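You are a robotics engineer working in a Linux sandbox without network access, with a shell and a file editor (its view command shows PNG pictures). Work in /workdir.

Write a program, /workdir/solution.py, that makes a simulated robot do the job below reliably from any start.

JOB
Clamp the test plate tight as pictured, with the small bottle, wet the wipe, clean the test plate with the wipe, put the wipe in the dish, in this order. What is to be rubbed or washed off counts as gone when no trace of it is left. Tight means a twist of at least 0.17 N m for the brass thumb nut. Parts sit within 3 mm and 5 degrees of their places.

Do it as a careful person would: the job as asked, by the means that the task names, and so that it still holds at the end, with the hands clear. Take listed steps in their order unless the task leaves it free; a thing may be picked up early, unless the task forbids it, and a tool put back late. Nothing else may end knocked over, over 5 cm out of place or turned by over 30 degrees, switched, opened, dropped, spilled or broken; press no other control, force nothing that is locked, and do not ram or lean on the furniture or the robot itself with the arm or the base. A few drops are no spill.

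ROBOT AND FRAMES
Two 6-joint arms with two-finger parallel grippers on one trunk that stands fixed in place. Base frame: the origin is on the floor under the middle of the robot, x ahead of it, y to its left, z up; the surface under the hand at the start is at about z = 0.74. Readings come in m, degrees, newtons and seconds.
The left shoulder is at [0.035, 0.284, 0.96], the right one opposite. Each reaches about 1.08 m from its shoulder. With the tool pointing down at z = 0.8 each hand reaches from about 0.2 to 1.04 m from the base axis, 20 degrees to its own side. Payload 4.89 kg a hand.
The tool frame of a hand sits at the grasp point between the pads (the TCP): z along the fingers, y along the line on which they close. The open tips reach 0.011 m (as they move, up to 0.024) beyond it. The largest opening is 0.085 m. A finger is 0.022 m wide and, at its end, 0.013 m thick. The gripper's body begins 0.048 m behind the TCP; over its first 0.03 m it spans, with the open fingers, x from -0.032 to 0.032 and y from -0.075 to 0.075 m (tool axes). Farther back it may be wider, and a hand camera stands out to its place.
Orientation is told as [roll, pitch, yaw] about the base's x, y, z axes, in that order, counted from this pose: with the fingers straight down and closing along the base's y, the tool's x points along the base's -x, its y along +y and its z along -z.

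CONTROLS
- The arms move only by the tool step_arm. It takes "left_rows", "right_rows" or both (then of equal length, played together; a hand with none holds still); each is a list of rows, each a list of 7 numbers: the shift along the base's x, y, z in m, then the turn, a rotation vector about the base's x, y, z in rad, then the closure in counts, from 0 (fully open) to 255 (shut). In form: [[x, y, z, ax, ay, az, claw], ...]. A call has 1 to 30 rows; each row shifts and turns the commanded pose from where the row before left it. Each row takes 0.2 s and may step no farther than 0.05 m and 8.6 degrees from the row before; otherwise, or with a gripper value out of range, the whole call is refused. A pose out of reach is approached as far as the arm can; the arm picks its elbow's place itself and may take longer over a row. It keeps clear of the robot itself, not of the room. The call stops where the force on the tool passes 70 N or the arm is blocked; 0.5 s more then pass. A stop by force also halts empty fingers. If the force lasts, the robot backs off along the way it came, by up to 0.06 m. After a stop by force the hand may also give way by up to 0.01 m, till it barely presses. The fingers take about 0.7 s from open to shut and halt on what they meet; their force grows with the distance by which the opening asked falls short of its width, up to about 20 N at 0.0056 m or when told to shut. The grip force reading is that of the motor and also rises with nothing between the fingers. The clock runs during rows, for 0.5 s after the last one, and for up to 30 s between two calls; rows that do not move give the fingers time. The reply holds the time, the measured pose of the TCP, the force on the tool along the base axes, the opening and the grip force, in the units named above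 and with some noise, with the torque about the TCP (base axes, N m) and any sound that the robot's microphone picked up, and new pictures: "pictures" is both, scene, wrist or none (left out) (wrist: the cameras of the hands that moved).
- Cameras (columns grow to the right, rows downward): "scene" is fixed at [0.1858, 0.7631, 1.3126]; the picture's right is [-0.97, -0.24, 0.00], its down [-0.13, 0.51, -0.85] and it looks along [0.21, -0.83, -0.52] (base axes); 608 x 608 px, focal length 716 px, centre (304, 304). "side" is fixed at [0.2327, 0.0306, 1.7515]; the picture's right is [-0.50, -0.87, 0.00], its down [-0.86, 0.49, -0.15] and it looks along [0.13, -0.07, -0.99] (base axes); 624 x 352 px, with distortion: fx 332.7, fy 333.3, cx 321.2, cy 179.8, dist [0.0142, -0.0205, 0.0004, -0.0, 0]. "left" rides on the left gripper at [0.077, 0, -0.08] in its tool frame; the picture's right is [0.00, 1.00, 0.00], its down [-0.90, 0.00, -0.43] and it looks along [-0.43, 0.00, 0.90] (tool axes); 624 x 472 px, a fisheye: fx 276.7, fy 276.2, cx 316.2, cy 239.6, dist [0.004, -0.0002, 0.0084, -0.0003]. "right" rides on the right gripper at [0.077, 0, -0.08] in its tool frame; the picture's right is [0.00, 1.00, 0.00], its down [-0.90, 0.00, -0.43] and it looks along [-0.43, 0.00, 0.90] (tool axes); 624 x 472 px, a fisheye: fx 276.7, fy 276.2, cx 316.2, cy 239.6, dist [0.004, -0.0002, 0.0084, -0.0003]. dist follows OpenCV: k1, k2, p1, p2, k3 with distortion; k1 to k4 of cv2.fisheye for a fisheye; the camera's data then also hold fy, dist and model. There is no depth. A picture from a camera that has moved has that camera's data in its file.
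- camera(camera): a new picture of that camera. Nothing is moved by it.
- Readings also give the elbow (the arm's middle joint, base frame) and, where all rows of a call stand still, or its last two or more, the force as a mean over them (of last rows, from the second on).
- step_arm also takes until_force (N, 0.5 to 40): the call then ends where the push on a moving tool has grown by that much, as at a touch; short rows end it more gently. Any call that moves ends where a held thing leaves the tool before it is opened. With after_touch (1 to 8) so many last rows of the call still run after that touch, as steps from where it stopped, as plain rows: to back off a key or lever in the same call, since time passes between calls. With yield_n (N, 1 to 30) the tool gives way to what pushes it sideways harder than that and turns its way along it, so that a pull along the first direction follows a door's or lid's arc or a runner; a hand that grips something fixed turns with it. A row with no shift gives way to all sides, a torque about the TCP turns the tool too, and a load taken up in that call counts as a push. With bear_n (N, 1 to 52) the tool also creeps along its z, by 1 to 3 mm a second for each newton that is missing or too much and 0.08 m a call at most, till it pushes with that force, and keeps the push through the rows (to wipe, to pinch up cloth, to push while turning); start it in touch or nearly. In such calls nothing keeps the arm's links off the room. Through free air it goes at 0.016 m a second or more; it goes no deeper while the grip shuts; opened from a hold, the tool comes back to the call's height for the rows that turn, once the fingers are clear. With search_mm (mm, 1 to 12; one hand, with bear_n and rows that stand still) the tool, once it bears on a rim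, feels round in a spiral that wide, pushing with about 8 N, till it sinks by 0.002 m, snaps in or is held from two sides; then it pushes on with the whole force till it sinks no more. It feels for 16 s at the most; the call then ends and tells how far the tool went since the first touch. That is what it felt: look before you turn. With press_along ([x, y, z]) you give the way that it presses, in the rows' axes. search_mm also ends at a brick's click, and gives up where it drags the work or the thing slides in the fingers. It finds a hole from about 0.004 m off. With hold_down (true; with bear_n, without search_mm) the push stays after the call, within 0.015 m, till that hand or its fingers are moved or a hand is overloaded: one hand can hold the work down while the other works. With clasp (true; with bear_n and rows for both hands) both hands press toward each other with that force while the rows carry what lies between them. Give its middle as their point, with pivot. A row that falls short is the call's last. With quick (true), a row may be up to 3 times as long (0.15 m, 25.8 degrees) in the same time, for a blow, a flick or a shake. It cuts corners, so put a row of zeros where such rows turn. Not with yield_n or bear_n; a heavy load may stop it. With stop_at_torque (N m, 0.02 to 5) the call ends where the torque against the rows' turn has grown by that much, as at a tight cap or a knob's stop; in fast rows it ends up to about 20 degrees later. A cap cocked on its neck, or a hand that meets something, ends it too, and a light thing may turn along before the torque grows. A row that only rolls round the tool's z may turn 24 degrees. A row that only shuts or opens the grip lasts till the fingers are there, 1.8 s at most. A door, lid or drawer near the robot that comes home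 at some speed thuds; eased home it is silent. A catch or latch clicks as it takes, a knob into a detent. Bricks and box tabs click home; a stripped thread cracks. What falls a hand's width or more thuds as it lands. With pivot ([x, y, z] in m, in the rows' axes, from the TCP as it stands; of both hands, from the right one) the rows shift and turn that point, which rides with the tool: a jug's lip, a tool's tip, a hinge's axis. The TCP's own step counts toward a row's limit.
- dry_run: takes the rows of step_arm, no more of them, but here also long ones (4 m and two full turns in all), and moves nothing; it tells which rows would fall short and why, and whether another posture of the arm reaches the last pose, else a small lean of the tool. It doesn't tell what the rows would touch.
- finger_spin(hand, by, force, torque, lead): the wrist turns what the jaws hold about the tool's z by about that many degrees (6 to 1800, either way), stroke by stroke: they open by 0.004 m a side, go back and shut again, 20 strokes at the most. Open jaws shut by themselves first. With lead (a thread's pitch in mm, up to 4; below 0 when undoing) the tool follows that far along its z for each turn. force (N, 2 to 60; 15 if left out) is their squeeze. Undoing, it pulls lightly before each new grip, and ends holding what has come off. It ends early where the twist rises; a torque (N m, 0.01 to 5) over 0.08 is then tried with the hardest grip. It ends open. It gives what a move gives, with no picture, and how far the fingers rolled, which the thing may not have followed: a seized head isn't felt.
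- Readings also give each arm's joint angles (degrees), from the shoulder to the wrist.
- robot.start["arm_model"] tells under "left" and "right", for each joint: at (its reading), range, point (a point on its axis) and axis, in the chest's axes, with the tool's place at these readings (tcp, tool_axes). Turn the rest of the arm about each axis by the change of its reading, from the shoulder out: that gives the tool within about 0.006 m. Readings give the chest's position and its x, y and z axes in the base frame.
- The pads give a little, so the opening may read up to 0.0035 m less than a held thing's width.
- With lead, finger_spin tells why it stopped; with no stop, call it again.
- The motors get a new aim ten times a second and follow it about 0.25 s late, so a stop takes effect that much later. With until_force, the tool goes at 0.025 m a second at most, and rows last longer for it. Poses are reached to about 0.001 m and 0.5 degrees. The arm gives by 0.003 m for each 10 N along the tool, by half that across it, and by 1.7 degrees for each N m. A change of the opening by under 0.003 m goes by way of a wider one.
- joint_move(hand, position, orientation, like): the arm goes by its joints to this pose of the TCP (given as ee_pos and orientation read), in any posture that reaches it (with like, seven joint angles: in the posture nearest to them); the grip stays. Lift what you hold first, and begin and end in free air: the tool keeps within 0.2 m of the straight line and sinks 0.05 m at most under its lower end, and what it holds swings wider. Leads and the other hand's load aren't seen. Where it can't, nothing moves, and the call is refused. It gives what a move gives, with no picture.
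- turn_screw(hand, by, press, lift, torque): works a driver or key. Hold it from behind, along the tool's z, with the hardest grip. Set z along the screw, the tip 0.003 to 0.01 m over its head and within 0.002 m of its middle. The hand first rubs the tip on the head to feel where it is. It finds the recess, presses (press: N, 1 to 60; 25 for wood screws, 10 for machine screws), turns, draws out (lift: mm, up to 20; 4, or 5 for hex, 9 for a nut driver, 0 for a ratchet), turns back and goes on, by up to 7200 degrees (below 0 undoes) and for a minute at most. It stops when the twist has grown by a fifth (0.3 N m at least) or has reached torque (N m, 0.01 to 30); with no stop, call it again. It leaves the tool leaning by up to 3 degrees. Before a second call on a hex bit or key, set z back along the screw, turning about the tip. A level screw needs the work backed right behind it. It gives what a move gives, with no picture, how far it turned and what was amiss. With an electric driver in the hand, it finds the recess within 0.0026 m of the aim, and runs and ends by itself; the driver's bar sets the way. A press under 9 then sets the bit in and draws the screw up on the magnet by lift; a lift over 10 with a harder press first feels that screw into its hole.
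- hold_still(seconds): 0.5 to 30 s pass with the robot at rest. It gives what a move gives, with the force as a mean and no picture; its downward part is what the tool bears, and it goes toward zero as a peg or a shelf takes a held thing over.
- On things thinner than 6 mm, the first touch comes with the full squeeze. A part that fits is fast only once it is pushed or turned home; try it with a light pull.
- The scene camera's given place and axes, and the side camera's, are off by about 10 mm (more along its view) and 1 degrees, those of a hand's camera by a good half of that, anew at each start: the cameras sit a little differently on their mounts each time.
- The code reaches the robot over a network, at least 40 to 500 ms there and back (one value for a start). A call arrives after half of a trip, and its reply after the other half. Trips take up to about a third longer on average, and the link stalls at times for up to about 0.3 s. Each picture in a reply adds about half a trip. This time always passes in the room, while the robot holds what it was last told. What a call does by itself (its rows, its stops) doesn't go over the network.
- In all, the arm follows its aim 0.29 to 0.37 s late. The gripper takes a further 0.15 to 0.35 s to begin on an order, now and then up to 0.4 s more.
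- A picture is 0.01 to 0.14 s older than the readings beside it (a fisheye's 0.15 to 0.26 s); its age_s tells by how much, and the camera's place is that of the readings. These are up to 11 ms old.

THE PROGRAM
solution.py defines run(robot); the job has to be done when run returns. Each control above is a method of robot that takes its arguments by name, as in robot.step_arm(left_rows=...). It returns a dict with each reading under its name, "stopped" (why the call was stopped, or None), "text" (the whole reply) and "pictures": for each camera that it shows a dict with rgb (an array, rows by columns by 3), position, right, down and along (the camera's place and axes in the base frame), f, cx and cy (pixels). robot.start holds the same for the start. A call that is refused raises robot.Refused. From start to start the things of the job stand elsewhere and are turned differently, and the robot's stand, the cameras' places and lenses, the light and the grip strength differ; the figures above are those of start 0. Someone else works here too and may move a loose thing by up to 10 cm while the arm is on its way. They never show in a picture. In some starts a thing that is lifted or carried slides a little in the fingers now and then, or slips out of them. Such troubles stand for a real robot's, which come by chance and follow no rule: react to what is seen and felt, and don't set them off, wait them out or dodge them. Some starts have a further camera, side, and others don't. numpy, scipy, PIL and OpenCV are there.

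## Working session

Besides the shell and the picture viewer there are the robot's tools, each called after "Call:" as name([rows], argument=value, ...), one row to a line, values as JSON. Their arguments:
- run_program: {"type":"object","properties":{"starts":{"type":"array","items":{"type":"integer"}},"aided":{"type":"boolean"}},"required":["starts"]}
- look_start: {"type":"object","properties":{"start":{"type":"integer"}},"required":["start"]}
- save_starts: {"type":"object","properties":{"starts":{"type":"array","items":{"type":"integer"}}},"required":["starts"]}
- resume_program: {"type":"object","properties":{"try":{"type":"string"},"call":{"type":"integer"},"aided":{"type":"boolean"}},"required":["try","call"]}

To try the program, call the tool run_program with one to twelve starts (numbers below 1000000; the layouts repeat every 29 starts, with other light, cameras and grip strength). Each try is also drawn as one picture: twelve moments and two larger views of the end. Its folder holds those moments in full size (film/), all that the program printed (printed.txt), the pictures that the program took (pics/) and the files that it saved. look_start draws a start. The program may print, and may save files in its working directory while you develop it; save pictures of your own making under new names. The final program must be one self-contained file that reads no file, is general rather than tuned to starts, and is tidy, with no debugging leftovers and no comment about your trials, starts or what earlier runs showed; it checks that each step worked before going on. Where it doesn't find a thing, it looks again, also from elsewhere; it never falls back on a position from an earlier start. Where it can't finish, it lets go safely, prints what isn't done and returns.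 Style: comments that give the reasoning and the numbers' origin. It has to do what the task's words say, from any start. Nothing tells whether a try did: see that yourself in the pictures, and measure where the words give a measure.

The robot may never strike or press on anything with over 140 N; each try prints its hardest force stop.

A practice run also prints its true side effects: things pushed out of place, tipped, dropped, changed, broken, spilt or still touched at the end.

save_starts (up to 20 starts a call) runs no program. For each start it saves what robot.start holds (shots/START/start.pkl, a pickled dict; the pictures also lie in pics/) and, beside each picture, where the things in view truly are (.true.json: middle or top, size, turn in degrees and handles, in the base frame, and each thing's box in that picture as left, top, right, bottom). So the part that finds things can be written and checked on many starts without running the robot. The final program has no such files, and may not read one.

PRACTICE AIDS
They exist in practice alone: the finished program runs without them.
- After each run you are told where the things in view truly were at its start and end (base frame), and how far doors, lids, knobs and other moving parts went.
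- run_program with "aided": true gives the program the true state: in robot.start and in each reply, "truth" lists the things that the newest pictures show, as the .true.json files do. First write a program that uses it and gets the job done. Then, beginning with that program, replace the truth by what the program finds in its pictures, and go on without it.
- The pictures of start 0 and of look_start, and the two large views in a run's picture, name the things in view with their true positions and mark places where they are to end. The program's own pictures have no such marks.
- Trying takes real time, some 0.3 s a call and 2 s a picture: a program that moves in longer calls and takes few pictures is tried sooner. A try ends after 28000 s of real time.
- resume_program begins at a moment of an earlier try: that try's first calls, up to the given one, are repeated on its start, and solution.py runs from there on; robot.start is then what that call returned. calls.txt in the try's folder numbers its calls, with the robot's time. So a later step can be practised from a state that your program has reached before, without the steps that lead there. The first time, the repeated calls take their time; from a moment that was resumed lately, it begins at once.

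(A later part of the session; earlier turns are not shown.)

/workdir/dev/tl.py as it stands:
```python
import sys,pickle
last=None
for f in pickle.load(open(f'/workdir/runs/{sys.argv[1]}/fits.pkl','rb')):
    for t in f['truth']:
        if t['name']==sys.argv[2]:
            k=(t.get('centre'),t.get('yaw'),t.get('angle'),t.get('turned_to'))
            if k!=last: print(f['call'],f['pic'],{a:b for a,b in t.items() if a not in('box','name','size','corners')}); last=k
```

Call:
run_program(starts=[36,45,40,41,44,46,50,51,53,54,57,38], aided=true)

```text
start 36: the program ran to its end; ended at 975 s after 274 calls; force stops 0; side effects: none; picture: runs/053_start36/film.png
truly, at the start (base frame, m): test plate middle [0.449, 0.211, 0.749], turned -90.0 degrees; head clamp bar middle [0.558, 0.27, 0.746], turned -92.0 degrees; tail clamp bar middle [0.652, 0.139, 0.747], turned -93.0 degrees; brass thumb nut middle [0.512, -0.315, 0.747], turned 61.0 degrees; brass thumb nut middle [0.571, 0.069, 0.747], turned -158.0 degrees; small bottle middle [0.481, -0.232, 0.813], turned 159.0 degrees; wipe middle [0.402, -0.26, 0.743]; waste top [0.658, -0.19, 0.744], turned -171.0 degrees; small bottle flip lid middle [0.47, -0.26, 0.902], turned to 130.0 degrees (shut 0.0, open 140.0); small bottle cap middle [0.481, -0.232, 0.88], turned 159.0 degrees; dish middle [0.658, -0.19, 0.751], turned -171.0 degrees; keeper cap middle [0.502, 0.59, 0.874], turned -90.0 degrees; scrap tray middle [0.502, 0.455, 0.757], turned -90.0 degrees; leaflet middle [0.818, 0.116, 0.873], turned -86.0 degrees
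truly, at the end (base frame, m): test plate middle [0.453, -0.05, 0.765], turned -90.0 degrees; head clamp bar middle [0.507, -0.051, 0.763], turned -90.0 degrees; tail clamp bar middle [0.389, -0.05, 0.764], turned -90.0 degrees; brass thumb nut middle [0.506, -0.11, 0.777], turned 173.0 degrees; brass thumb nut middle [0.506, 0.01, 0.777], turned -9.0 degrees; small bottle middle [0.511, -0.231, 0.813], turned 158.0 degrees; wipe middle [0.662, -0.191, 0.747]; waste top [0.659, -0.19, 0.744], turned -171.0 degrees; small bottle flip lid middle [0.499, -0.26, 0.901], turned to 131.5 degrees (shut 0.0, open 140.0); new blue roller middle [0.502, 0.695, 0.786], turned -90.0 degrees; scrap tray middle [0.502, 0.455, 0.757], turned -90.0 degrees; small bottle cap middle [0.511, -0.231, 0.88], turned 158.0 degrees
truly, parts that move: small bottle flip lid turns from 0 (shut) to 140 (open) degrees: 130 at the start, 130 to 131.5 on the way, 131.5 at the end
[242 892s] Trouble: the dish is not where it was
[274 975s] Done.

start 45: the program ran to its end; ended at 1012 s after 294 calls; force stops 0; side effects: none; picture: runs/053_start45/film.png
truly, at the start (base frame, m): test plate middle [0.732, 0.214, 0.749], turned 138.0 degrees; head clamp bar middle [0.827, 0.116, 0.746], turned -133.0 degrees; tail clamp bar middle [0.873, 0.088, 0.747], turned -129.0 degrees; brass thumb nut middle [0.488, -0.17, 0.747], turned -143.0 degrees; brass thumb nut middle [0.74, -0.054, 0.747], turned 134.0 degrees; small bottle middle [0.447, -0.218, 0.813], turned 163.0 degrees; wipe middle [0.383, -0.115, 0.743]; waste top [0.634, -0.213, 0.744], turned -148.0 degrees; small bottle flip lid middle [0.439, -0.248, 0.902], turned to 130.0 degrees (shut 0.0,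 open 140.0); small bottle cap middle [0.447, -0.218, 0.88], turned 163.0 degrees; dish middle [0.634, -0.213, 0.751], turned -148.0 degrees; leaflet middle [0.836, -0.304, 0.873], turned -129.0 degrees
truly, at the end (base frame, m): test plate middle [0.568, -0.002, 0.765], turned -135.0 degrees; head clamp bar middle [0.605, -0.04, 0.763], turned -135.0 degrees; tail clamp bar middle [0.523, 0.043, 0.764], turned -135.0 degrees; brass thumb nut middle [0.563, -0.082, 0.777], turned 17.0 degrees; brass thumb nut middle [0.648, 0.003, 0.777], turned 119.0 degrees; small bottle middle [0.447, -0.219, 0.813], turned 163.0 degrees; wipe middle [0.635, -0.212, 0.746]; waste top [0.634, -0.213, 0.744], turned -148.0 degrees; small bottle flip lid middle [0.438, -0.248, 0.902], turned to 130.1 degrees (shut 0.0, open 140.0); small bottle cap middle [0.447, -0.219, 0.88], turned 163.0 degrees
truly, parts that move: small bottle flip lid turns from 0 (shut) to 140 (open) degrees: 130 at the start, 130 to 130.1 on the way, 130.1 at the end; light switch rocker turns from -7 (shut) to 7 (open) degrees: 7 at the start, 7 to 7 on the way, 7 at the end
[294 1012s] Done.

start 40: the program ran to its end; ended at 1957 s after 468 calls; force stops 0; side effects: none; picture: runs/053_start40/film.png
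truly, at the start (base frame, m): test plate middle [0.316, 0.091, 0.749], turned 70.0 degrees; head clamp bar middle [0.458, 0.223, 0.746], turned -86.0 degrees; tail clamp bar middle [0.507, 0.195, 0.747], turned -90.0 degrees; brass thumb nut middle [0.59, 0.119, 0.747], turned 34.0 degrees; brass thumb nut middle [0.495, -0.004, 0.747], turned -127.0 degrees; small bottle middle [0.431, -0.258, 0.813], turned 55.0 degrees; wipe middle [0.302, -0.26, 0.743]; waste top [0.547, -0.161, 0.744], turned -91.0 degrees; small bottle cap middle [0.431, -0.258, 0.88], turned 55.0 degrees; small bottle flip lid middle [0.406, -0.241, 0.902], turned to 130.0 degrees (shut 0.0, open 140.0); leaflet middle [0.753, -0.033, 0.873], turned -84.0 degrees; dish middle [0.547, -0.161, 0.751], turned -91.0 degrees
truly, at the end (base frame, m): test plate middle [0.353, -0.05, 0.765], turned -90.0 degrees; head clamp bar middle [0.405, -0.051, 0.763], turned -90.0 degrees; tail clamp bar middle [0.289, -0.05, 0.764], turned -90.0 degrees; brass thumb nut middle [0.406, -0.11, 0.777], turned 86.0 degrees; brass thumb nut middle [0.406, 0.01, 0.777], turned -150.0 degrees; small bottle middle [0.432, -0.258, 0.813], turned 55.0 degrees; wipe middle [0.553, -0.161, 0.747]; waste top [0.547, -0.161, 0.744], turned -91.0 degrees; keeper cap middle [0.402, 0.59, 0.874], turned -90.0 degrees; gum pipe middle [0.402, 0.695, 0.853], turned -90.0 degrees; steel roller middle [0.402, 0.695, 0.819], turned -90.0 degrees; new blue roller middle [0.402, 0.695, 0.786], turned -90.0 degrees; small bottle flip lid middle [0.407, -0.24, 0.902], turned to 130.2 degrees (shut 0.0, open 140.0); small bottle cap middle [0.432, -0.258, 0.88], turned 55.0 degrees; scrap tray middle [0.402, 0.455, 0.757],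 turned -90.0 degrees
truly, parts that move: small bottle flip lid turns from 0 (shut) to 140 (open) degrees: 130 at the start, 130 to 130.2 on the way, 130.2 at the end
[53 201s] Trouble: the plate is not where it was
[72 321s] Trouble: the plate is not where it was
[91 441s] Trouble: the plate is not where it was
[110 562s] Trouble: the plate is not where it was
[146 784s] Trouble: the plate is not where it was
[468 1957s] Done.

start 41: the program ran to its end; ended at 912 s after 276 calls; force stops 0; side effects: none; picture: runs/053_start41/film.png
truly, at the start (base frame, m): test plate middle [0.349, 0.263, 0.749], turned -87.0 degrees; head clamp bar middle [0.656, 0.158, 0.746], turned -91.0 degrees; tail clamp bar middle [0.56, 0.231, 0.747], turned -99.0 degrees; brass thumb nut middle [0.496, 0.184, 0.747], turned -141.0 degrees; brass thumb nut middle [0.485, -0.162, 0.747], turned -143.0 degrees; small bottle middle [0.485, -0.238, 0.813], turned 87.0 degrees; wipe middle [0.352, -0.21, 0.743]; waste top [0.588, -0.127, 0.744], turned -87.0 degrees; small bottle flip lid middle [0.454, -0.236, 0.902], turned to 130.0 degrees (shut 0.0, open 140.0); small bottle cap middle [0.485, -0.238, 0.88], turned 87.0 degrees; dish middle [0.588, -0.127, 0.751], turned -87.0 degrees; keeper cap middle [0.452, 0.64, 0.874], turned -90.0 degrees; leaflet middle [0.801, 0.055, 0.873], turned -87.0 degrees; scrap tray middle [0.452, 0.505, 0.757], turned -90.0 degrees; leaflet middle [0.741, 0.745, 0.873], turned -90.0 degrees; gum pipe middle [0.452, 0.745, 0.853], turned -90.0 degrees
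truly, at the end (base frame, m): test plate middle [0.403, 0.0, 0.765], turned -90.0 degrees; head clamp bar middle [0.457, 0.0, 0.763], turned -90.0 degrees; tail clamp bar middle [0.339, 0.0, 0.764], turned -90.0 degrees; brass thumb nut middle [0.456, 0.06, 0.777], turned 19.0 degrees; brass thumb nut middle [0.456, -0.06, 0.777], turned -85.0 degrees; small bottle middle [0.502, -0.239, 0.813], turned 87.0 degrees; wipe middle [0.591, -0.126, 0.747]; waste top [0.588, -0.127, 0.744], turned -87.0 degrees; keeper cap middle [0.452, 0.64, 0.874], turned -90.0 degrees; gum pipe middle [0.452, 0.745, 0.853], turned -90.0 degrees; steel roller middle [0.452, 0.745, 0.819], turned -90.0 degrees; small bottle flip lid middle [0.471, -0.237, 0.902], turned to 130.1 degrees (shut 0.0, open 140.0); scrap tray middle [0.452, 0.505, 0.757], turned -90.0 degrees; new blue roller middle [0.452, 0.745, 0.786], turned -90.0 degrees; small bottle cap middle [0.502, -0.239, 0.88], turned 87.0 degrees
truly, parts that move: small bottle flip lid turns from 0 (shut) to 140 (open) degrees: 130 at the start, 130 to 130.1 on the way, 130.1 at the end; light switch rocker turns from -7 (shut) to 7 (open) degrees: 7 at the start, 7 to 7 on the way, 7 at the end
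[55 140s] Trouble: the silver bar is not where it was
[58 148s] Trouble: the silver bar is not where it was
[276 912s] Done.

start 44: the program ran to its end; ended at 1067 s after 301 calls; force stops 0; side effects: none; picture: runs/053_start44/film.png
truly, at the start (base frame, m): test plate middle [0.38, 0.114, 0.749], turned -65.0 degrees; head clamp bar middle [0.605, 0.032, 0.746], turned 95.0 degrees; tail clamp bar middle [0.541, 0.179, 0.747], turned -100.0 degrees; brass thumb nut middle [0.537, -0.039, 0.747], turned 148.0 degrees; brass thumb nut middle [0.553, -0.109, 0.747], turned -23.0 degrees; small bottle middle [0.466, -0.297, 0.813], turned -136.0 degrees; wipe middle [0.352, -0.31, 0.743]; waste top [0.587, -0.21, 0.744], turned -90.0 degrees; small bottle flip lid middle [0.487, -0.319, 0.902], turned to 130.0 degrees (shut 0.0, open 140.0); small bottle cap middle [0.466, -0.297, 0.88], turned -136.0 degrees; dish middle [0.587, -0.21, 0.751], turned -90.0 degrees; scrap tray middle [0.452, 0.405, 0.757], turned -90.0 degrees; leaflet middle [0.792, -0.032, 0.873], turned -82.0 degrees; keeper cap middle [0.452, 0.54, 0.874], turned -90.0 degrees
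truly, at the end (base frame, m): test plate middle [0.401, -0.1, 0.765], turned -90.0 degrees; head clamp bar middle [0.456, -0.101, 0.763], turned 90.0 degrees; tail clamp bar middle [0.339, -0.1, 0.764], turned -90.0 degrees; brass thumb nut middle [0.456, -0.04, 0.777], turned -68.0 degrees; brass thumb nut middle [0.456, -0.16, 0.777], turned -33.0 degrees; small bottle middle [0.465, -0.297, 0.813], turned -137.0 degrees; wipe middle [0.59, -0.208, 0.747]; waste top [0.587, -0.21, 0.744], turned -90.0 degrees; keeper cap middle [0.452, 0.54, 0.874], turned -90.0 degrees; gum pipe middle [0.452, 0.645, 0.853], turned -90.0 degrees; keeper cap middle [0.452, 0.75, 0.874], turned -90.0 degrees; steel roller middle [0.452, 0.645, 0.819], turned -90.0 degrees; small bottle flip lid middle [0.486, -0.32, 0.902], turned to 130.1 degrees (shut 0.0, open 140.0); small bottle cap middle [0.465, -0.297, 0.88], turned -137.0 degrees; new blue roller middle [0.452, 0.645, 0.786], turned -90.0 degrees; scrap tray middle [0.452, 0.405, 0.757], turned -90.0 degrees
truly, parts that move: small bottle flip lid turns from 0 (shut) to 140 (open) degrees: 130 at the start, 130 to 130.1 on the way, 130.1 at the end
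[131 563s] Trouble: the nut is not where it was
[301 1067s] Done.

start 46: the program ran to its end; ended at 556 s after 134 calls; force stops 0; side effects: none; picture: runs/053_start46/film.png
truly, at the start (base frame, m): test plate middle [0.31, 0.203, 0.749], turned 4.0 degrees; head clamp bar middle [0.475, 0.261, 0.746], turned -81.0 degrees; tail clamp bar middle [0.526, 0.307, 0.747], turned -90.0 degrees; brass thumb nut middle [0.386, -0.164, 0.747], turned 104.0 degrees; brass thumb nut middle [0.573, 0.187, 0.747], turned 105.0 degrees; small bottle middle [0.533, -0.222, 0.813], turned 52.0 degrees; wipe middle [0.302, -0.21, 0.743]; waste top [0.531, -0.083, 0.744], turned -88.0 degrees; small bottle flip lid middle [0.508, -0.203, 0.902], turned to 130.0 degrees (shut 0.0, open 140.0); small bottle cap middle [0.533, -0.222, 0.88], turned 52.0 degrees; dish middle [0.531, -0.083, 0.751], turned -88.0 degrees; leaflet middle [0.734, 0.064, 0.873], turned -94.0 degrees; scrap tray middle [0.402, 0.505, 0.757], turned -90.0 degrees; keeper cap middle [0.402, 0.64, 0.874], turned -90.0 degrees
truly, at the end (base frame, m): test plate middle [0.353, 0.0, 0.765], turned -90.0 degrees; head clamp bar middle [0.406, 0.0, 0.763], turned -90.0 degrees; tail clamp bar middle [0.526, 0.307, 0.747], turned -90.0 degrees; brass thumb nut middle [0.425, -0.043, 0.781], turned 105.0 degrees; brass thumb nut middle [0.406, 0.06, 0.777], turned 77.0 degrees; small bottle middle [0.533, -0.222, 0.813], turned 52.0 degrees; wipe middle [0.302, -0.21, 0.743]; waste top [0.531, -0.083, 0.744], turned -88.0 degrees; keeper cap middle [0.402, 0.64, 0.874], turned -90.0 degrees; gum pipe middle [0.402, 0.745, 0.853], turned -90.0 degrees; steel roller middle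 [0.402, 0.745, 0.819], turned -90.0 degrees; scrap tray middle [0.402, 0.505, 0.757], turned -90.0 degrees; keeper cap middle [0.402, 0.85, 0.874], turned -90.0 degrees; new blue roller middle [0.402, 0.745, 0.786], turned -90.0 degrees; small bottle flip lid middle [0.508, -0.203, 0.902], turned to 130.0 degrees (shut 0.0, open 140.0); small bottle cap middle [0.533, -0.222, 0.88], turned 52.0 degrees
truly, parts that move: small bottle flip lid turns from 0 (shut) to 140 (open) degrees: 130 at the start, 130 to 130 on the way, 130 at the end
[128 538s] Trouble: the nut is not on its stud
[133 546s] Trouble: no way to take the nut
[133 546s] Trouble: no way to take the nut
[133 546s] Trouble: no way to take the nut
[133 546s] Trouble: no way to take the nut
[133 546s] Trouble: no way to take the nut
[133 546s] Trouble: no way to take the nut
[133 546s] Trouble: no way to take the nut
[133 546s] Trouble: no way to take the nut
[133 546s] Trouble: no way to take the nut
[134 556s] Not done: tighten the right nut; click the red bar on; wet the wipe; clean the plate; put the wipe in the dish; see that the red bar still holds

start 50: the program ran to its end; ended at 931 s after 240 calls; force stops 0; side effects: none; picture: runs/053_start50/film.png
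truly, at the start (base frame, m): test plate middle [0.756, 0.245, 0.749], turned -130.0 degrees; head clamp bar middle [0.828, 0.133, 0.746], turned 50.0 degrees; tail clamp bar middle [0.799, 0.029, 0.747], turned -136.0 degrees; brass thumb nut middle [0.493, -0.137, 0.747], turned -118.0 degrees; brass thumb nut middle [0.778, -0.083, 0.747], turned 90.0 degrees; small bottle middle [0.493, -0.259, 0.813], turned -113.0 degrees; wipe middle [0.383, -0.115, 0.743]; waste top [0.635, -0.207, 0.744], turned -131.0 degrees; small bottle flip lid middle [0.522, -0.271, 0.902], turned to 130.0 degrees (shut 0.0, open 140.0); small bottle cap middle [0.493, -0.259, 0.88], turned -113.0 degrees; dish middle [0.635, -0.207, 0.751], turned -131.0 degrees; leaflet middle [0.857, -0.237, 0.873], turned -137.0 degrees
truly, at the end (base frame, m): test plate middle [0.567, -0.002, 0.765], turned -135.0 degrees; head clamp bar middle [0.605, -0.04, 0.763], turned 45.0 degrees; tail clamp bar middle [0.523, 0.043, 0.764], turned -135.0 degrees; brass thumb nut middle [0.563, -0.082, 0.777], turned -17.0 degrees; brass thumb nut middle [0.648, 0.003, 0.777], turned 62.0 degrees; small bottle middle [0.494, -0.26, 0.813], turned -113.0 degrees; wipe middle [0.637, -0.207, 0.746]; waste top [0.635, -0.207, 0.744], turned -131.0 degrees; small bottle flip lid middle [0.523, -0.272, 0.902], turned to 130.1 degrees (shut 0.0, open 140.0); small bottle cap middle [0.494, -0.26, 0.88], turned -113.0 degrees
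truly, parts that move: small bottle flip lid turns from 0 (shut) to 140 (open) degrees: 130 at the start, 130 to 130.1 on the way, 130.1 at the end; light switch rocker turns from -7 (shut) to 7 (open) degrees: 7 at the start, 7 to 7 on the way, 7 at the end
[240 930s] Done.

start 51: the program ran to its end; ended at 892 s after 248 calls; force stops 0; side effects: none; picture: runs/053_start51/film.png
truly, at the start (base frame, m): test plate middle [0.436, 0.281, 0.749], turned -94.0 degrees; head clamp bar middle [0.554, 0.316, 0.746], turned -86.0 degrees; tail clamp bar middle [0.603, 0.163, 0.747], turned -92.0 degrees; brass thumb nut middle [0.65, 0.23, 0.747], turned -103.0 degrees; brass thumb nut middle [0.668, 0.04, 0.747], turned 135.0 degrees; small bottle middle [0.484, -0.214, 0.813], turned 19.0 degrees; wipe middle [0.402, -0.21, 0.743]; waste top [0.635, -0.117, 0.744], turned -91.0 degrees; small bottle flip lid middle [0.474, -0.185, 0.902], turned to 130.0 degrees (shut 0.0, open 140.0); small bottle cap middle [0.484, -0.214, 0.88], turned 19.0 degrees; keeper cap middle [0.502, 0.64, 0.874], turned -90.0 degrees; scrap tray middle [0.502, 0.505, 0.757], turned -90.0 degrees; dish middle [0.635, -0.117, 0.751], turned -91.0 degrees; gum pipe middle [0.502, 0.745, 0.853], turned -90.0 degrees; steel roller middle [0.502, 0.745, 0.819], turned -90.0 degrees; leaflet middle [0.83, 0.108, 0.873], turned -94.0 degrees
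truly, at the end (base frame, m): test plate middle [0.453, 0.0, 0.765], turned -90.0 degrees; head clamp bar middle [0.507, 0.0, 0.763], turned -90.0 degrees; tail clamp bar middle [0.389, 0.0, 0.764], turned -90.0 degrees; brass thumb nut middle [0.506, -0.06, 0.777], turned -112.0 degrees; brass thumb nut middle [0.506, 0.06, 0.777], turned -178.0 degrees; small bottle middle [0.512, -0.213, 0.813], turned 19.0 degrees; wipe middle [0.637, -0.115, 0.747]; waste top [0.635, -0.117, 0.744], turned -91.0 degrees; gum pipe middle [0.502, 0.745, 0.853], turned -90.0 degrees; steel roller middle [0.502, 0.745, 0.819], turned -90.0 degrees; scrap tray middle [0.502, 0.505, 0.757], turned -90.0 degrees; keeper cap middle [0.502, 0.85, 0.874], turned -90.0 degrees; new blue roller middle [0.502, 0.745, 0.786], turned -90.0 degrees; small bottle cap middle [0.512, -0.213, 0.88], turned 19.0 degrees
truly, parts that move: small bottle flip lid turns from 0 (shut) to 140 (open) degrees: 130 at the start, 130 to 130 on the way, 130 at the end
[96 385s] Trouble: the nut is not where it was
[248 892s] Done.

start 53: the program ran to its end; ended at 1061 s after 331 calls; force stops 0; side effects: none; picture: runs/053_start53/film.png
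truly, at the start (base frame, m): test plate middle [0.376, 0.171, 0.749], turned -99.0 degrees; head clamp bar middle [0.509, 0.204, 0.746], turned -87.0 degrees; tail clamp bar middle [0.554, 0.164, 0.747], turned -89.0 degrees; brass thumb nut middle [0.544, -0.122, 0.747], turned -89.0 degrees; brass thumb nut middle [0.609, 0.098, 0.747], turned -125.0 degrees; small bottle middle [0.61, -0.151, 0.813], turned -149.0 degrees; wipe middle [0.352, -0.31, 0.743]; waste top [0.573, -0.292, 0.744], turned -90.0 degrees; small bottle flip lid middle [0.626, -0.177, 0.902], turned to 130.0 degrees (shut 0.0, open 140.0); small bottle cap middle [0.61, -0.151, 0.88], turned -149.0 degrees; leaflet middle [0.787, -0.133, 0.873], turned -85.0 degrees; dish middle [0.573, -0.292, 0.751], turned -90.0 degrees; scrap tray middle [0.452, 0.405, 0.757], turned -90.0 degrees; keeper cap middle [0.452, 0.54, 0.874], turned -90.0 degrees
truly, at the end (base frame, m): test plate middle [0.403, -0.101, 0.765], turned -90.0 degrees; head clamp bar middle [0.456, -0.101, 0.763], turned -90.0 degrees; tail clamp bar middle [0.339, -0.1, 0.764], turned -90.0 degrees; brass thumb nut middle [0.456, -0.04, 0.777], turned 71.0 degrees; brass thumb nut middle [0.456, -0.16, 0.777], turned 2.0 degrees; small bottle middle [0.608, -0.151, 0.813], turned -150.0 degrees; wipe middle [0.577, -0.291, 0.747]; waste top [0.573, -0.292, 0.744], turned -90.0 degrees; keeper cap middle [0.452, 0.54, 0.874], turned -90.0 degrees; gum pipe middle [0.452, 0.645, 0.853], turned -90.0 degrees; steel roller middle [0.452, 0.645, 0.819], turned -90.0 degrees; new blue roller middle [0.452, 0.645, 0.786], turned -90.0 degrees; scrap tray middle [0.452, 0.405, 0.757], turned -90.0 degrees
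truly, parts that move: small bottle flip lid turns from 0 (shut) to 140 (open) degrees: 130 at the start, 130 to 130.1 on the way, 130.1 at the end
[331 1061s] Done.

start 54: the program ran to its end; ended at 188 s after 217 calls; force stops 0; side effects: none; picture: runs/053_start54/film.png
truly, at the start (base frame, m): test plate middle [0.358, 0.343, 0.749], turned 95.0 degrees; head clamp bar middle [0.481, 0.343, 0.746], turned -93.0 degrees; tail clamp bar middle [0.538, 0.349, 0.747], turned 92.0 degrees; brass thumb nut middle [0.636, 0.22, 0.747], turned -7.0 degrees; brass thumb nut middle [0.6, -0.009, 0.747], turned 21.0 degrees; small bottle middle [0.527, 0.004, 0.813], turned 113.0 degrees; wipe middle [0.352, -0.16, 0.743]; waste top [0.574, -0.148, 0.744], turned -3.0 degrees; small bottle flip lid middle [0.499, -0.008, 0.902], turned to 130.0 degrees (shut 0.0, open 140.0); small bottle cap middle [0.527, 0.004, 0.88], turned 113.0 degrees; leaflet middle [0.788, 0.038, 0.873], turned -89.0 degrees; dish middle [0.574, -0.148, 0.751], turned -3.0 degrees; keeper cap middle [0.452, 0.69, 0.874], turned -90.0 degrees; scrap tray middle [0.452, 0.555, 0.757], turned -90.0 degrees; gum pipe middle [0.452, 0.795, 0.853], turned -90.0 degrees
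truly, at the end (base frame, m): test plate middle [0.358, 0.343, 0.749], turned 95.0 degrees; head clamp bar middle [0.481, 0.343, 0.746], turned -93.0 degrees; tail clamp bar middle [0.538, 0.349, 0.747], turned 92.0 degrees; brass thumb nut middle [0.636, 0.22, 0.747], turned -7.0 degrees; brass thumb nut middle [0.6, -0.009, 0.747], turned 21.0 degrees; small bottle middle [0.527, 0.004, 0.813], turned 113.0 degrees; wipe middle [0.352, -0.16, 0.743]; waste top [0.574, -0.148, 0.744], turned -3.0 degrees; keeper cap middle [0.452, 0.69, 0.874], turned -90.0 degrees; gum pipe middle [0.452, 0.795, 0.853], turned -90.0 degrees; scrap tray middle [0.452, 0.555, 0.757], turned -90.0 degrees; steel roller middle [0.452, 0.795, 0.819], turned -90.0 degrees; new blue roller middle [0.452, 0.795, 0.786], turned -90.0 degrees
truly, parts that move: small bottle flip lid turns from 0 (shut) to 140 (open) degrees: 130 at the start, 130 to 130 on the way, 130 at the end
[55 112s] Trouble: no way to take the plate
[73 112s] Trouble: no way to take the plate
[91 112s] Trouble: no way to take the plate
[109 112s] Trouble: no way to take the plate
[127 112s] Trouble: no way to take the plate
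[145 112s] Trouble: no way to take the plate
[163 112s] Trouble: no way to take the plate
[181 112s] Trouble: no way to take the plate
[199 112s] Trouble: no way to take the plate
[217 112s] Trouble: no way to take the plate
[217 112s] Not done: put the plate on the studs; put the silver bar on; tighten the left nut; tighten the right nut; click the red bar on; wet the wipe; clean the plate; put the wipe in the dish; see that the red bar still holds

start 57: the program ran to its end; ended at 1650 s after 519 calls; force stops 0; side effects: none; picture: runs/053_start57/film.png
truly, at the start (base frame, m): test plate middle [0.745, 0.237, 0.749], turned -133.0 degrees; head clamp bar middle [0.853, 0.171, 0.746], turned -134.0 degrees; tail clamp bar middle [0.784, 0.008, 0.747], turned -142.0 degrees; brass thumb nut middle [0.716, -0.148, 0.747], turned 45.0 degrees; brass thumb nut middle [0.865, -0.021, 0.747], turned 17.0 degrees; small bottle middle [0.466, -0.19, 0.813], turned -81.0 degrees; wipe middle [0.383, -0.115, 0.743]; waste top [0.575, -0.248, 0.744], turned -138.0 degrees; small bottle flip lid middle [0.496, -0.185, 0.902], turned to 130.0 degrees (shut 0.0, open 140.0); small bottle cap middle [0.466, -0.19, 0.88], turned -81.0 degrees; dish middle [0.575, -0.248, 0.751], turned -138.0 degrees; leaflet middle [0.899, -0.203, 0.873], turned -130.0 degrees
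truly, at the end (base frame, m): test plate middle [0.567, -0.002, 0.765], turned -135.0 degrees; head clamp bar middle [0.605, -0.04, 0.763], turned -135.0 degrees; tail clamp bar middle [0.523, 0.043, 0.764], turned -135.0 degrees; brass thumb nut middle [0.648, 0.003, 0.777], turned 21.0 degrees; brass thumb nut middle [0.563, -0.082, 0.777], turned -151.0 degrees; small bottle middle [0.465, -0.188, 0.813], turned -81.0 degrees; wipe middle [0.578, -0.241, 0.747]; waste top [0.575, -0.248, 0.744], turned -138.0 degrees; light switch rocker middle [0.69, -0.648, 1.143], turned to 7.0 degrees (shut -7.0, open 7.0)
truly, parts that move: small bottle flip lid turns from 0 (shut) to 140 (open) degrees: 130 at the start, 130 to 130.1 on the way, 130.1 at the end; light switch rocker turns from -7 (shut) to 7 (open) degrees: 7 at the start, 7 to 7 on the way, 7 at the end
[273 973s] Trouble: the dish is not where it was
[301 1054s] Trouble: the dish is not where it was
[328 1121s] Trouble: the dish is not where it was
[357 1202s] Trouble: the dish is not where it was
[386 1280s] Trouble: the dish is not where it was
[415 1367s] Trouble: the dish is not where it was
[443 1444s] Trouble: the dish is not where it was
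[470 1516s] Trouble: the dish is not where it was
[507 1619s] Trouble: the wipe is not in the dish
[519 1650s] Done.

start 38: the program ran to its end; ended at 1019 s after 294 calls; force stops 0; side effects: none; picture: runs/053_start38/film.png
truly, at the start (base frame, m): test plate middle [0.366, 0.224, 0.749], turned -95.0 degrees; head clamp bar middle [0.487, 0.262, 0.746], turned 91.0 degrees; tail clamp bar middle [0.544, 0.19, 0.747], turned -95.0 degrees; brass thumb nut middle [0.59, 0.033, 0.747], turned 20.0 degrees; brass thumb nut middle [0.607, 0.089, 0.747], turned 54.0 degrees; small bottle middle [0.466, -0.289, 0.813], turned 72.0 degrees; wipe middle [0.352, -0.26, 0.743]; waste top [0.566, -0.125, 0.744], turned -87.0 degrees; small bottle flip lid middle [0.437, -0.279, 0.902], turned to 130.0 degrees (shut 0.0, open 140.0); small bottle cap middle [0.466, -0.289, 0.88], turned 72.0 degrees; dish middle [0.566, -0.125, 0.751], turned -87.0 degrees; leaflet middle [0.769, 0.052, 0.873], turned -96.0 degrees; scrap tray middle [0.452, 0.455, 0.757], turned -90.0 degrees; keeper cap middle [0.452, 0.59, 0.874], turned -90.0 degrees
truly, at the end (base frame, m): test plate middle [0.403, -0.05, 0.765], turned -90.0 degrees; head clamp bar middle [0.456, -0.05, 0.763], turned 90.0 degrees; tail clamp bar middle [0.339, -0.05, 0.764], turned -90.0 degrees; brass thumb nut middle [0.456, 0.01, 0.777], turned -12.0 degrees; brass thumb nut middle [0.456, -0.11, 0.777], turned 94.0 degrees; small bottle middle [0.466, -0.288, 0.813], turned 73.0 degrees; wipe middle [0.563, -0.128, 0.747]; waste top [0.566, -0.125, 0.744], turned -87.0 degrees; keeper cap middle [0.452, 0.59, 0.874], turned -90.0 degrees; gum pipe middle [0.452, 0.695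, 0.853], turned -90.0 degrees; steel roller middle [0.452, 0.695, 0.819], turned -90.0 degrees; small bottle flip lid middle [0.436, -0.279, 0.902], turned to 130.1 degrees (shut 0.0, open 140.0); small bottle cap middle [0.466, -0.288, 0.88], turned 73.0 degrees; new blue roller middle [0.452, 0.695, 0.786], turned -90.0 degrees; scrap tray middle [0.452, 0.455, 0.757], turned -90.0 degrees
truly, parts that move: small bottle flip lid turns from 0 (shut) to 140 (open) degrees: 130 at the start, 130 to 130.1 on the way, 130.1 at the end
[100 408s] Trouble: the nut is not where it was
[263 941s] Trouble: the dish is not where it was
[294 1019s] Done.
```

```bash
cd /workdir; tail -28 runs/053_start46/dbg.txt | head -20 | cut -c1-200; python3 dev/tl.py 053_start46 "brass thumb nut" | awk '!s[$3$4$5$6]++' | tail -5; echo; sed -n 5,40p runs/053_start54/dbg.txt | cut -c1-200
```

```text
[104 p33 352s] DBG spin None 720.0 5 [ 0.4059  0.0601  0.8043  0.093  -1.    ] 0.0
[105 p34 358s] DBG nut q=0.97 [ 0.13 -0.06  4.27]
[107 p34 427s] DBG spin None 1080.0 7 [ 0.4059  0.0602  0.801  -0.0044 -0.5   ] 0.0
[108 p35 434s] DBG nut q=0.97 [ 0.14 -0.07  1.36]
[110 p35 464s] DBG spin the twist at the wrist rose to the torque asked for 361.0 4 [ 0.4053  0.0595  0.8024 31.0986  0.4   ] 0.0
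[111 p36 470s] DBG nut q=0.97 [0.12 0.06 0.55]
[114 p36 472s] DBG plan nut right pick [   0.386   -0.164    0.77  -105.007   -0.   ] put [   0.406   -0.06     0.806 -179.985   -0.   ] open 0.037
[116 p37 484s] DBG check nut q=0.97 moved [-0.1  0.4  0. ] 0.00
[117 p38 486s] DBG check nut q=0.97 moved [ 0.4 -0.4  0. ] 0.00
[122 p39 496s] DBG hold nut q=0.87 reach 0.003 [  0.6  -0.2 -29.8] [104.99   0.03] roll -0.10 op 0.0249 f 37.0
[124 p40 506s] DBG hold nut q=0.94 reach 0.003 [  1.   -0.3 -29.8] [104.99   0.03] roll -0.10 op 0.0249 f 37.4
[126 p40 509s] DBG thread nut try 0 touched True sunk -0.0 at [-0.04  2.41  7.4 ] yaw 0.29 F [0.4, -0.1, 0.8]
[127 p40 533s] DBG spin the grip shut on nothing 300.0 2 [ 0.4123 -0.0607  0.805  60.0995 -0.1   ] 36.8
[128 p41 538s] DBG nut q=0.00 [0.  0.  3.5]
[128 p41 538s] Trouble: the nut is not on its stud
[131 p42 543s] DBG nut q=0.17 [  0.18  -0.02 -10.84]
[133 p43 546s] DBG find nut merit 0.49 [ 0.426  -0.0401  0.756   0.0149 -0.    ]
[133 p43 546s] Trouble: no way to take the nut
[133 p43 546s] Trouble: no way to take the nut
[133 p43 546s] Trouble: no way to take the nut
108 35 {'centre': [0.406, 0.06, 0.778], 'yaw': 105.0, 'tilt': 0, 'foot_top_z': [0.771, 0.786]}
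111 36 {'centre': [0.406, 0.06, 0.777], 'yaw': 77.0, 'tilt': 0, 'foot_top_z': [0.77, 0.785]}
122 39 {'centre': [0.387, -0.164, 0.778], 'yaw': 103.0, 'tilt': 1, 'foot_top_z': [0.77, 0.785]}
124 40 {'centre': [0.408, -0.059, 0.791], 'yaw': 28.0, 'tilt': 1, 'foot_top_z': [0.783, 0.799]}
128 41 {'centre': [0.425, -0.043, 0.781], 'yaw': 105.0, 'tilt': 148, 'foot_top_z': [0.767, 0.796]}

[36 p18 78s] DBG calibrate left q=0.98 base [ 0.402   0.0502  0.74   -0.0723 -0.    ] bias [-0.79 -0.01]
[36 p18 78s] DBG find bottle merit 0.54 [   0.5279    0.0037    0.74   -160.0723   -0.    ]
[36 p18 78s] DBG find red bar merit 0.87 [ 0.5388  0.3498  0.74   91.5032 -0.    ]
[36 p18 78s] DBG find plate merit 0.72 [ 0.3582  0.3424  0.74   94.5036 -0.    ]
[36 p18 78s] DBG find dish merit 0.84 [  0.5737  -0.148    0.74   177.3425  -0.    ]
[36 p18 78s] DBG find wipe merit 0.38 [ 0.3518 -0.1604  0.74    7.9664 -0.    ]
[36 p18 78s] DBG find silver bar merit 0.75 [ 0.4814  0.3424  0.74   86.7665 -0.    ]
[36 p18 78s] DBG find nut merit 0.94 [ 0.6002 -0.0097  0.74   -0.0723 -0.    ]
[36 p18 78s] DBG find nut merit 0.88 [ 0.6363  0.2203  0.74   -0.0723 -0.    ]
[36 p18 78s] DBG wedge 0.0000
[40 p18 112s] DBG refused right [([0.28, 0.34, 0.89, 94.5, 0.0], False), ([0.48, 0.05, 0.78, -90.07, -0.0], True)]
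[43 p18 112s] DBG refused right [([0.28, 0.34, 0.89, -85.5, 0.0], False), ([0.48, 0.05, 0.78, 89.93, -0.0], True)]
[46 p18 112s] DBG refused right [([0.28, 0.32, 0.89, 94.5, 0.0], False), ([0.48, 0.07, 0.78, -90.07, -0.0], True)]
[49 p18 112s] DBG refused right [([0.28, 0.32, 0.89, -85.5, 0.0], False), ([0.48, 0.07, 0.78, 89.93, -0.0], True)]
[52 p18 112s] DBG refused right [([0.28, 0.36, 0.89, 94.5, 0.0], False), ([0.48, 0.03, 0.78, -90.07, -0.0], True)]
[55 p18 112s] DBG refused right [([0.28, 0.36, 0.89, -85.5, 0.0], False), ([0.48, 0.03, 0.78, 89.93, -0.0], True)]
[55 p18 112s] Trouble: no way to take the plate
[55 p18 112s] DBG wedge 0.0000
[58 p18 112s] DBG refused right [([0.28, 0.34, 0.89, -85.5, 0.0], False), ([0.48, 0.05, 0.78, 90.01, -0.0], True)]
[61 p18 112s] DBG refused right [([0.28, 0.34, 0.89, 94.5, 0.0], False), ([0.48, 0.05, 0.78, -89.99, -0.0], True)]
[64 p18 112s] DBG refused right [([0.28, 0.32, 0.89, 94.5, 0.0], False), ([0.48, 0.07, 0.78, -89.99, -0.0], True)]
[67 p18 112s] DBG refused right [([0.28, 0.32, 0.89, -85.5, 0.0], False), ([0.48, 0.07, 0.78, 90.01, -0.0], True)]
[70 p18 112s] DBG refused right [([0.28, 0.36, 0.89, 94.5, 0.0], False), ([0.48, 0.03, 0.78, -89.99, -0.0], True)]
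[73 p18 112s] DBG refused right [([0.28, 0.36, 0.89, -85.5, 0.0], False), ([0.48, 0.03, 0.78, 90.01, -0.0], True)]
[73 p18 112s] Trouble: no way to take the plate
[73 p18 112s] DBG wedge 0.0000
[76 p18 112s] DBG refused right [([0.28, 0.34, 0.89, -85.5, 0.0], False), ([0.48, 0.05, 0.78, 90.01, -0.0], True)]
[79 p18 112s] DBG refused right [([0.28, 0.34, 0.89, 94.5, 0.0], False), ([0.48, 0.05, 0.78, -89.99, -0.0], True)]
[82 p18 112s] DBG refused right [([0.28, 0.32, 0.89, 94.5, 0.0], False), ([0.48, 0.07, 0.78, -89.99, -0.0], True)]
[85 p18 112s] DBG refused right [([0.28, 0.32, 0.89, -85.5, 0.0], False), ([0.48, 0.07, 0.78, 90.01, -0.0], True)]
[88 p18 112s] DBG refused right [([0.28, 0.36, 0.89, -85.5, 0.0], False), ([0.48, 0.03, 0.78, 90.01, -0.0], True)]
[91 p18 112s] DBG refused right [([0.28, 0.36, 0.89, 94.5, 0.0], False), ([0.48, 0.03, 0.78, -89.99, -0.0], True)]
[91 p18 112s] Trouble: no way to take the plate
[91 p18 112s] DBG wedge 0.0000
[94 p18 112s] DBG refused right [([0.28, 0.34, 0.89, 94.5, 0.0], False), ([0.48, 0.05, 0.78, -89.99, -0.0], True)]
[97 p18 112s] DBG refused right [([0.28, 0.36, 0.89, -85.5, 0.0], False), ([0.48, 0.03, 0.78, 90.01, -0.0], True)]
```

```bash
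cd /workdir; for s in 57 38 36; do grep "dish" runs/053_start$s/dbg.txt | cut -c1-120 | head -8; echo; done; sed -n 5,32p runs/053_start40/dbg.txt | cut -c1-140; grep -B4 "Trouble" runs/053_start41/dbg.txt runs/053_start44/dbg.txt runs/053_start51/dbg.txt runs/053_start38/dbg.txt -h | grep -v dish | cut -c1-140
```

```text
[36 p18 81s] DBG find dish merit 0.82 [ 0.5745 -0.2472  0.74   42.1461 -0.    ]
[254 p70 929s] DBG check dish q=0.91 moved [ 0.3 -0.5  0. ] -0.12
[273 p72 973s] DBG check dish q=0.49 moved [-1.3  1.1  0. ] 0.07
[273 p72 973s] DBG find dish merit 0.45 None
[273 p72 973s] Trouble: the dish is not where it was
[280 p73 998s] DBG find dish merit 0.84 [ 0.5745 -0.2473  0.74   42.1062 -0.    ]
[283 p74 1011s] DBG check dish q=0.91 moved [ 0.4 -0.4  0. ] 0.03
[301 p76 1054s] DBG check dish q=0.49 moved [-1.6  0.8  0. ] 0.00

[36 p18 73s] DBG find dish merit 0.81 [ 0.5659 -0.125   0.74   93.08   -0.    ]
[250 p75 908s] DBG check dish q=0.93 moved [ 0.1 -0.1  0. ] -0.17
[263 p77 941s] DBG check dish q=0.48 moved [-0.4  1.1  0. ] -0.05
[263 p77 941s] DBG find dish merit 0.45 None
[263 p77 941s] Trouble: the dish is not where it was
[269 p78 958s] DBG find dish merit 0.77 [ 0.5659 -0.1245  0.74   92.9947 -0.    ]
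[271 p79 964s] DBG check dish q=0.91 moved [-0.2  0.4  0. ] -0.10
[284 p81 996s] DBG check dish q=0.90 moved [ 0.  -0.6  0. ] 0.08

[36 p18 70s] DBG find dish merit 0.87 [ 0.6584 -0.1904  0.74    9.4787 -0.    ]
[229 p66 859s] DBG check dish q=0.92 moved [0.2 0.1 0. ] -0.18
[242 p68 892s] DBG check dish q=0.40 moved [ 0.5 -0.7  0. ] 0.02
[242 p68 892s] DBG find dish merit 0.45 None
[242 p68 892s] Trouble: the dish is not where it was
[249 p69 916s] DBG find dish merit 0.87 [ 0.6586 -0.1903  0.74    9.2992 -0.    ]
[251 p70 922s] DBG check dish q=0.92 moved [-0.   0.3  0. ] -0.01
[264 p72 952s] DBG check dish q=0.70 moved [-1.  -0.4  0. ] 0.59

[36 p18 80s] DBG calibrate left q=1.00 base [ 0.3519 -0.05    0.74   -0.017  -0.    ] bias [-0.58 -0.82]
[36 p18 80s] DBG find bottle merit 0.47 [  0.4317  -0.2594   0.74   143.983   -0.    ]
[36 p18 80s] DBG find red bar merit 0.68 [ 0.5072  0.1952  0.74   90.0643 -0.    ]
[36 p18 80s] DBG find plate merit 0.16 [ 0.3154  0.0904  0.74   69.8304 -0.    ]
[36 p18 80s] DBG find dish merit 0.85 [ 0.546  -0.1605  0.74   89.5227 -0.    ]
[36 p18 80s] DBG find wipe merit 0.86 [ 0.3018 -0.2604  0.74    8.0089 -0.    ]
[36 p18 80s] DBG find silver bar merit 0.78 [ 0.4574  0.222   0.74   94.4191 -0.    ]
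[36 p18 80s] DBG find nut merit 0.90 [ 0.4957 -0.0036  0.74   -0.017  -0.    ]
[36 p18 80s] DBG find nut merit 0.90 [ 0.5906  0.1195  0.74   -0.017  -0.    ]
[36 p18 80s] DBG wedge 0.1153
[50 p18 196s] DBG drag [-2.7, -25.4, 50.7] [ 0.3208  0.1707  0.7641 89.9115  1.1   ]
[53 p19 201s] DBG check plate q=0.15 moved [-4.9  1.4  0. ] 1.16
[53 p19 201s] DBG find plate merit 0.45 None
[53 p19 201s] Trouble: the plate is not where it was
[55 p20 219s] DBG find plate merit 0.27 [ 0.3173  0.0993  0.74   70.7269 -0.    ]
[55 p20 219s] DBG wedge 0.1058
[69 p20 315s] DBG drag [-2.2, -26.9, 52.9] [ 0.3219  0.1793  0.764  90.2122  1.    ]
[72 p21 321s] DBG check plate q=0.14 moved [-4.5  1.5  0. ] 1.12
[72 p21 321s] DBG find plate merit 0.45 None
[72 p21 321s] Trouble: the plate is not where it was
[74 p22 337s] DBG find plate merit 0.30 [ 0.3186  0.109   0.74   71.9147 -0.    ]
[74 p22 337s] DBG wedge 0.0953
[88 p22 435s] DBG drag [-2.5, -28.9, 51.1] [  0.321    0.1674   0.7641 -90.2841  -1.3   ]
[91 p23 441s] DBG check plate q=0.11 moved [-6.  2.  0.] 0.43
[91 p23 441s] DBG find plate merit 0.45 None
[91 p23 441s] Trouble: the plate is not where it was
[93 p24 459s] DBG find plate merit 0.28 [ 0.3191  0.1177  0.74   72.5043 -0.    ]
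[93 p24 459s] DBG wedge 0.0863
[53 p23 131s] DBG plan silver bar left pick [ 0.656  0.159  0.77  89.635 -0.   ] put [ 0.456  0.     0.786 89.934 -0.   ] open 0.028
[54 p24 138s] DBG check silver bar q=0.98 moved [-0.5 -0.4  0. ] -0.23
[55 p25 140s] DBG check silver bar q=0.00 moved [0.2 7.7 0. ] -0.79
[55 p25 140s] DBG find silver bar merit 0.79 [ 0.6502  0.2108  0.74   88.6536 -0.    ]
[55 p25 140s] Trouble: the silver bar is not where it was
[57 p25 145s] DBG plan silver bar left pick [ 0.65   0.211  0.77  88.654 -0.   ] put [  0.456   0.      0.786 -90.066  -0.   ] open 0.034
[58 p26 148s] DBG check silver bar q=0.00 moved [0.1 1.8 0. ] -0.15
[58 p26 148s] DBG find silver bar merit 0.89 [ 0.6488  0.2248  0.74   88.506  -0.    ]
[58 p26 148s] Trouble: the silver bar is not where it was
--
[129 p37 554s] DBG plan nut left pick [   0.554   -0.109    0.77  -120.034   -0.   ] put [  0.456  -0.16    0.806 -15.034  -0.   ] open 0.03
[130 p38 562s] DBG check nut q=0.90 moved [-0.5 -0.2  0. ] 0.00
[131 p39 563s] DBG check nut q=0.00 moved [0. 0. 0.] 0.00
[131 p39 563s] DBG find nut merit 0.89 [ 0.6106 -0.0736  0.74   -0.0336 -0.    ]
[131 p39 563s] Trouble: the nut is not where it was
--
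[94 p35 375s] DBG plan nut left pick [   0.65     0.231    0.77  -165.103   -0.   ] put [  0.505  -0.06    0.806 -15.103  -0.   ] open 0.037
[95 p36 383s] DBG check nut q=0.77 moved [-0.4 -0.4  0. ] 0.00
[96 p37 385s] DBG check nut q=0.00 moved [0. 0. 0.] 0.00
[96 p37 385s] DBG find nut merit 0.57 [ 0.6432  0.1583  0.74   -0.1031 -0.    ]
[96 p37 385s] Trouble: the nut is not where it was
--
[98 p35 396s] DBG plan nut left pick [  0.607   0.09    0.77  179.862  -0.   ] put [  0.456  -0.11    0.806 -15.138  -0.   ] open 0.037
[99 p36 406s] DBG check nut q=0.64 moved [-0.8  0.3  0. ] 0.00
[100 p37 408s] DBG check nut q=0.00 moved [0. 0. 0.] 0.00
[100 p37 408s] DBG find nut merit 0.45 None
[100 p37 408s] Trouble: the nut is not where it was
--
[260 p76 933s] DBG gathered 0.0195 5.5
[262 p76 936s] DBG pinch 0.0195 4.9
```

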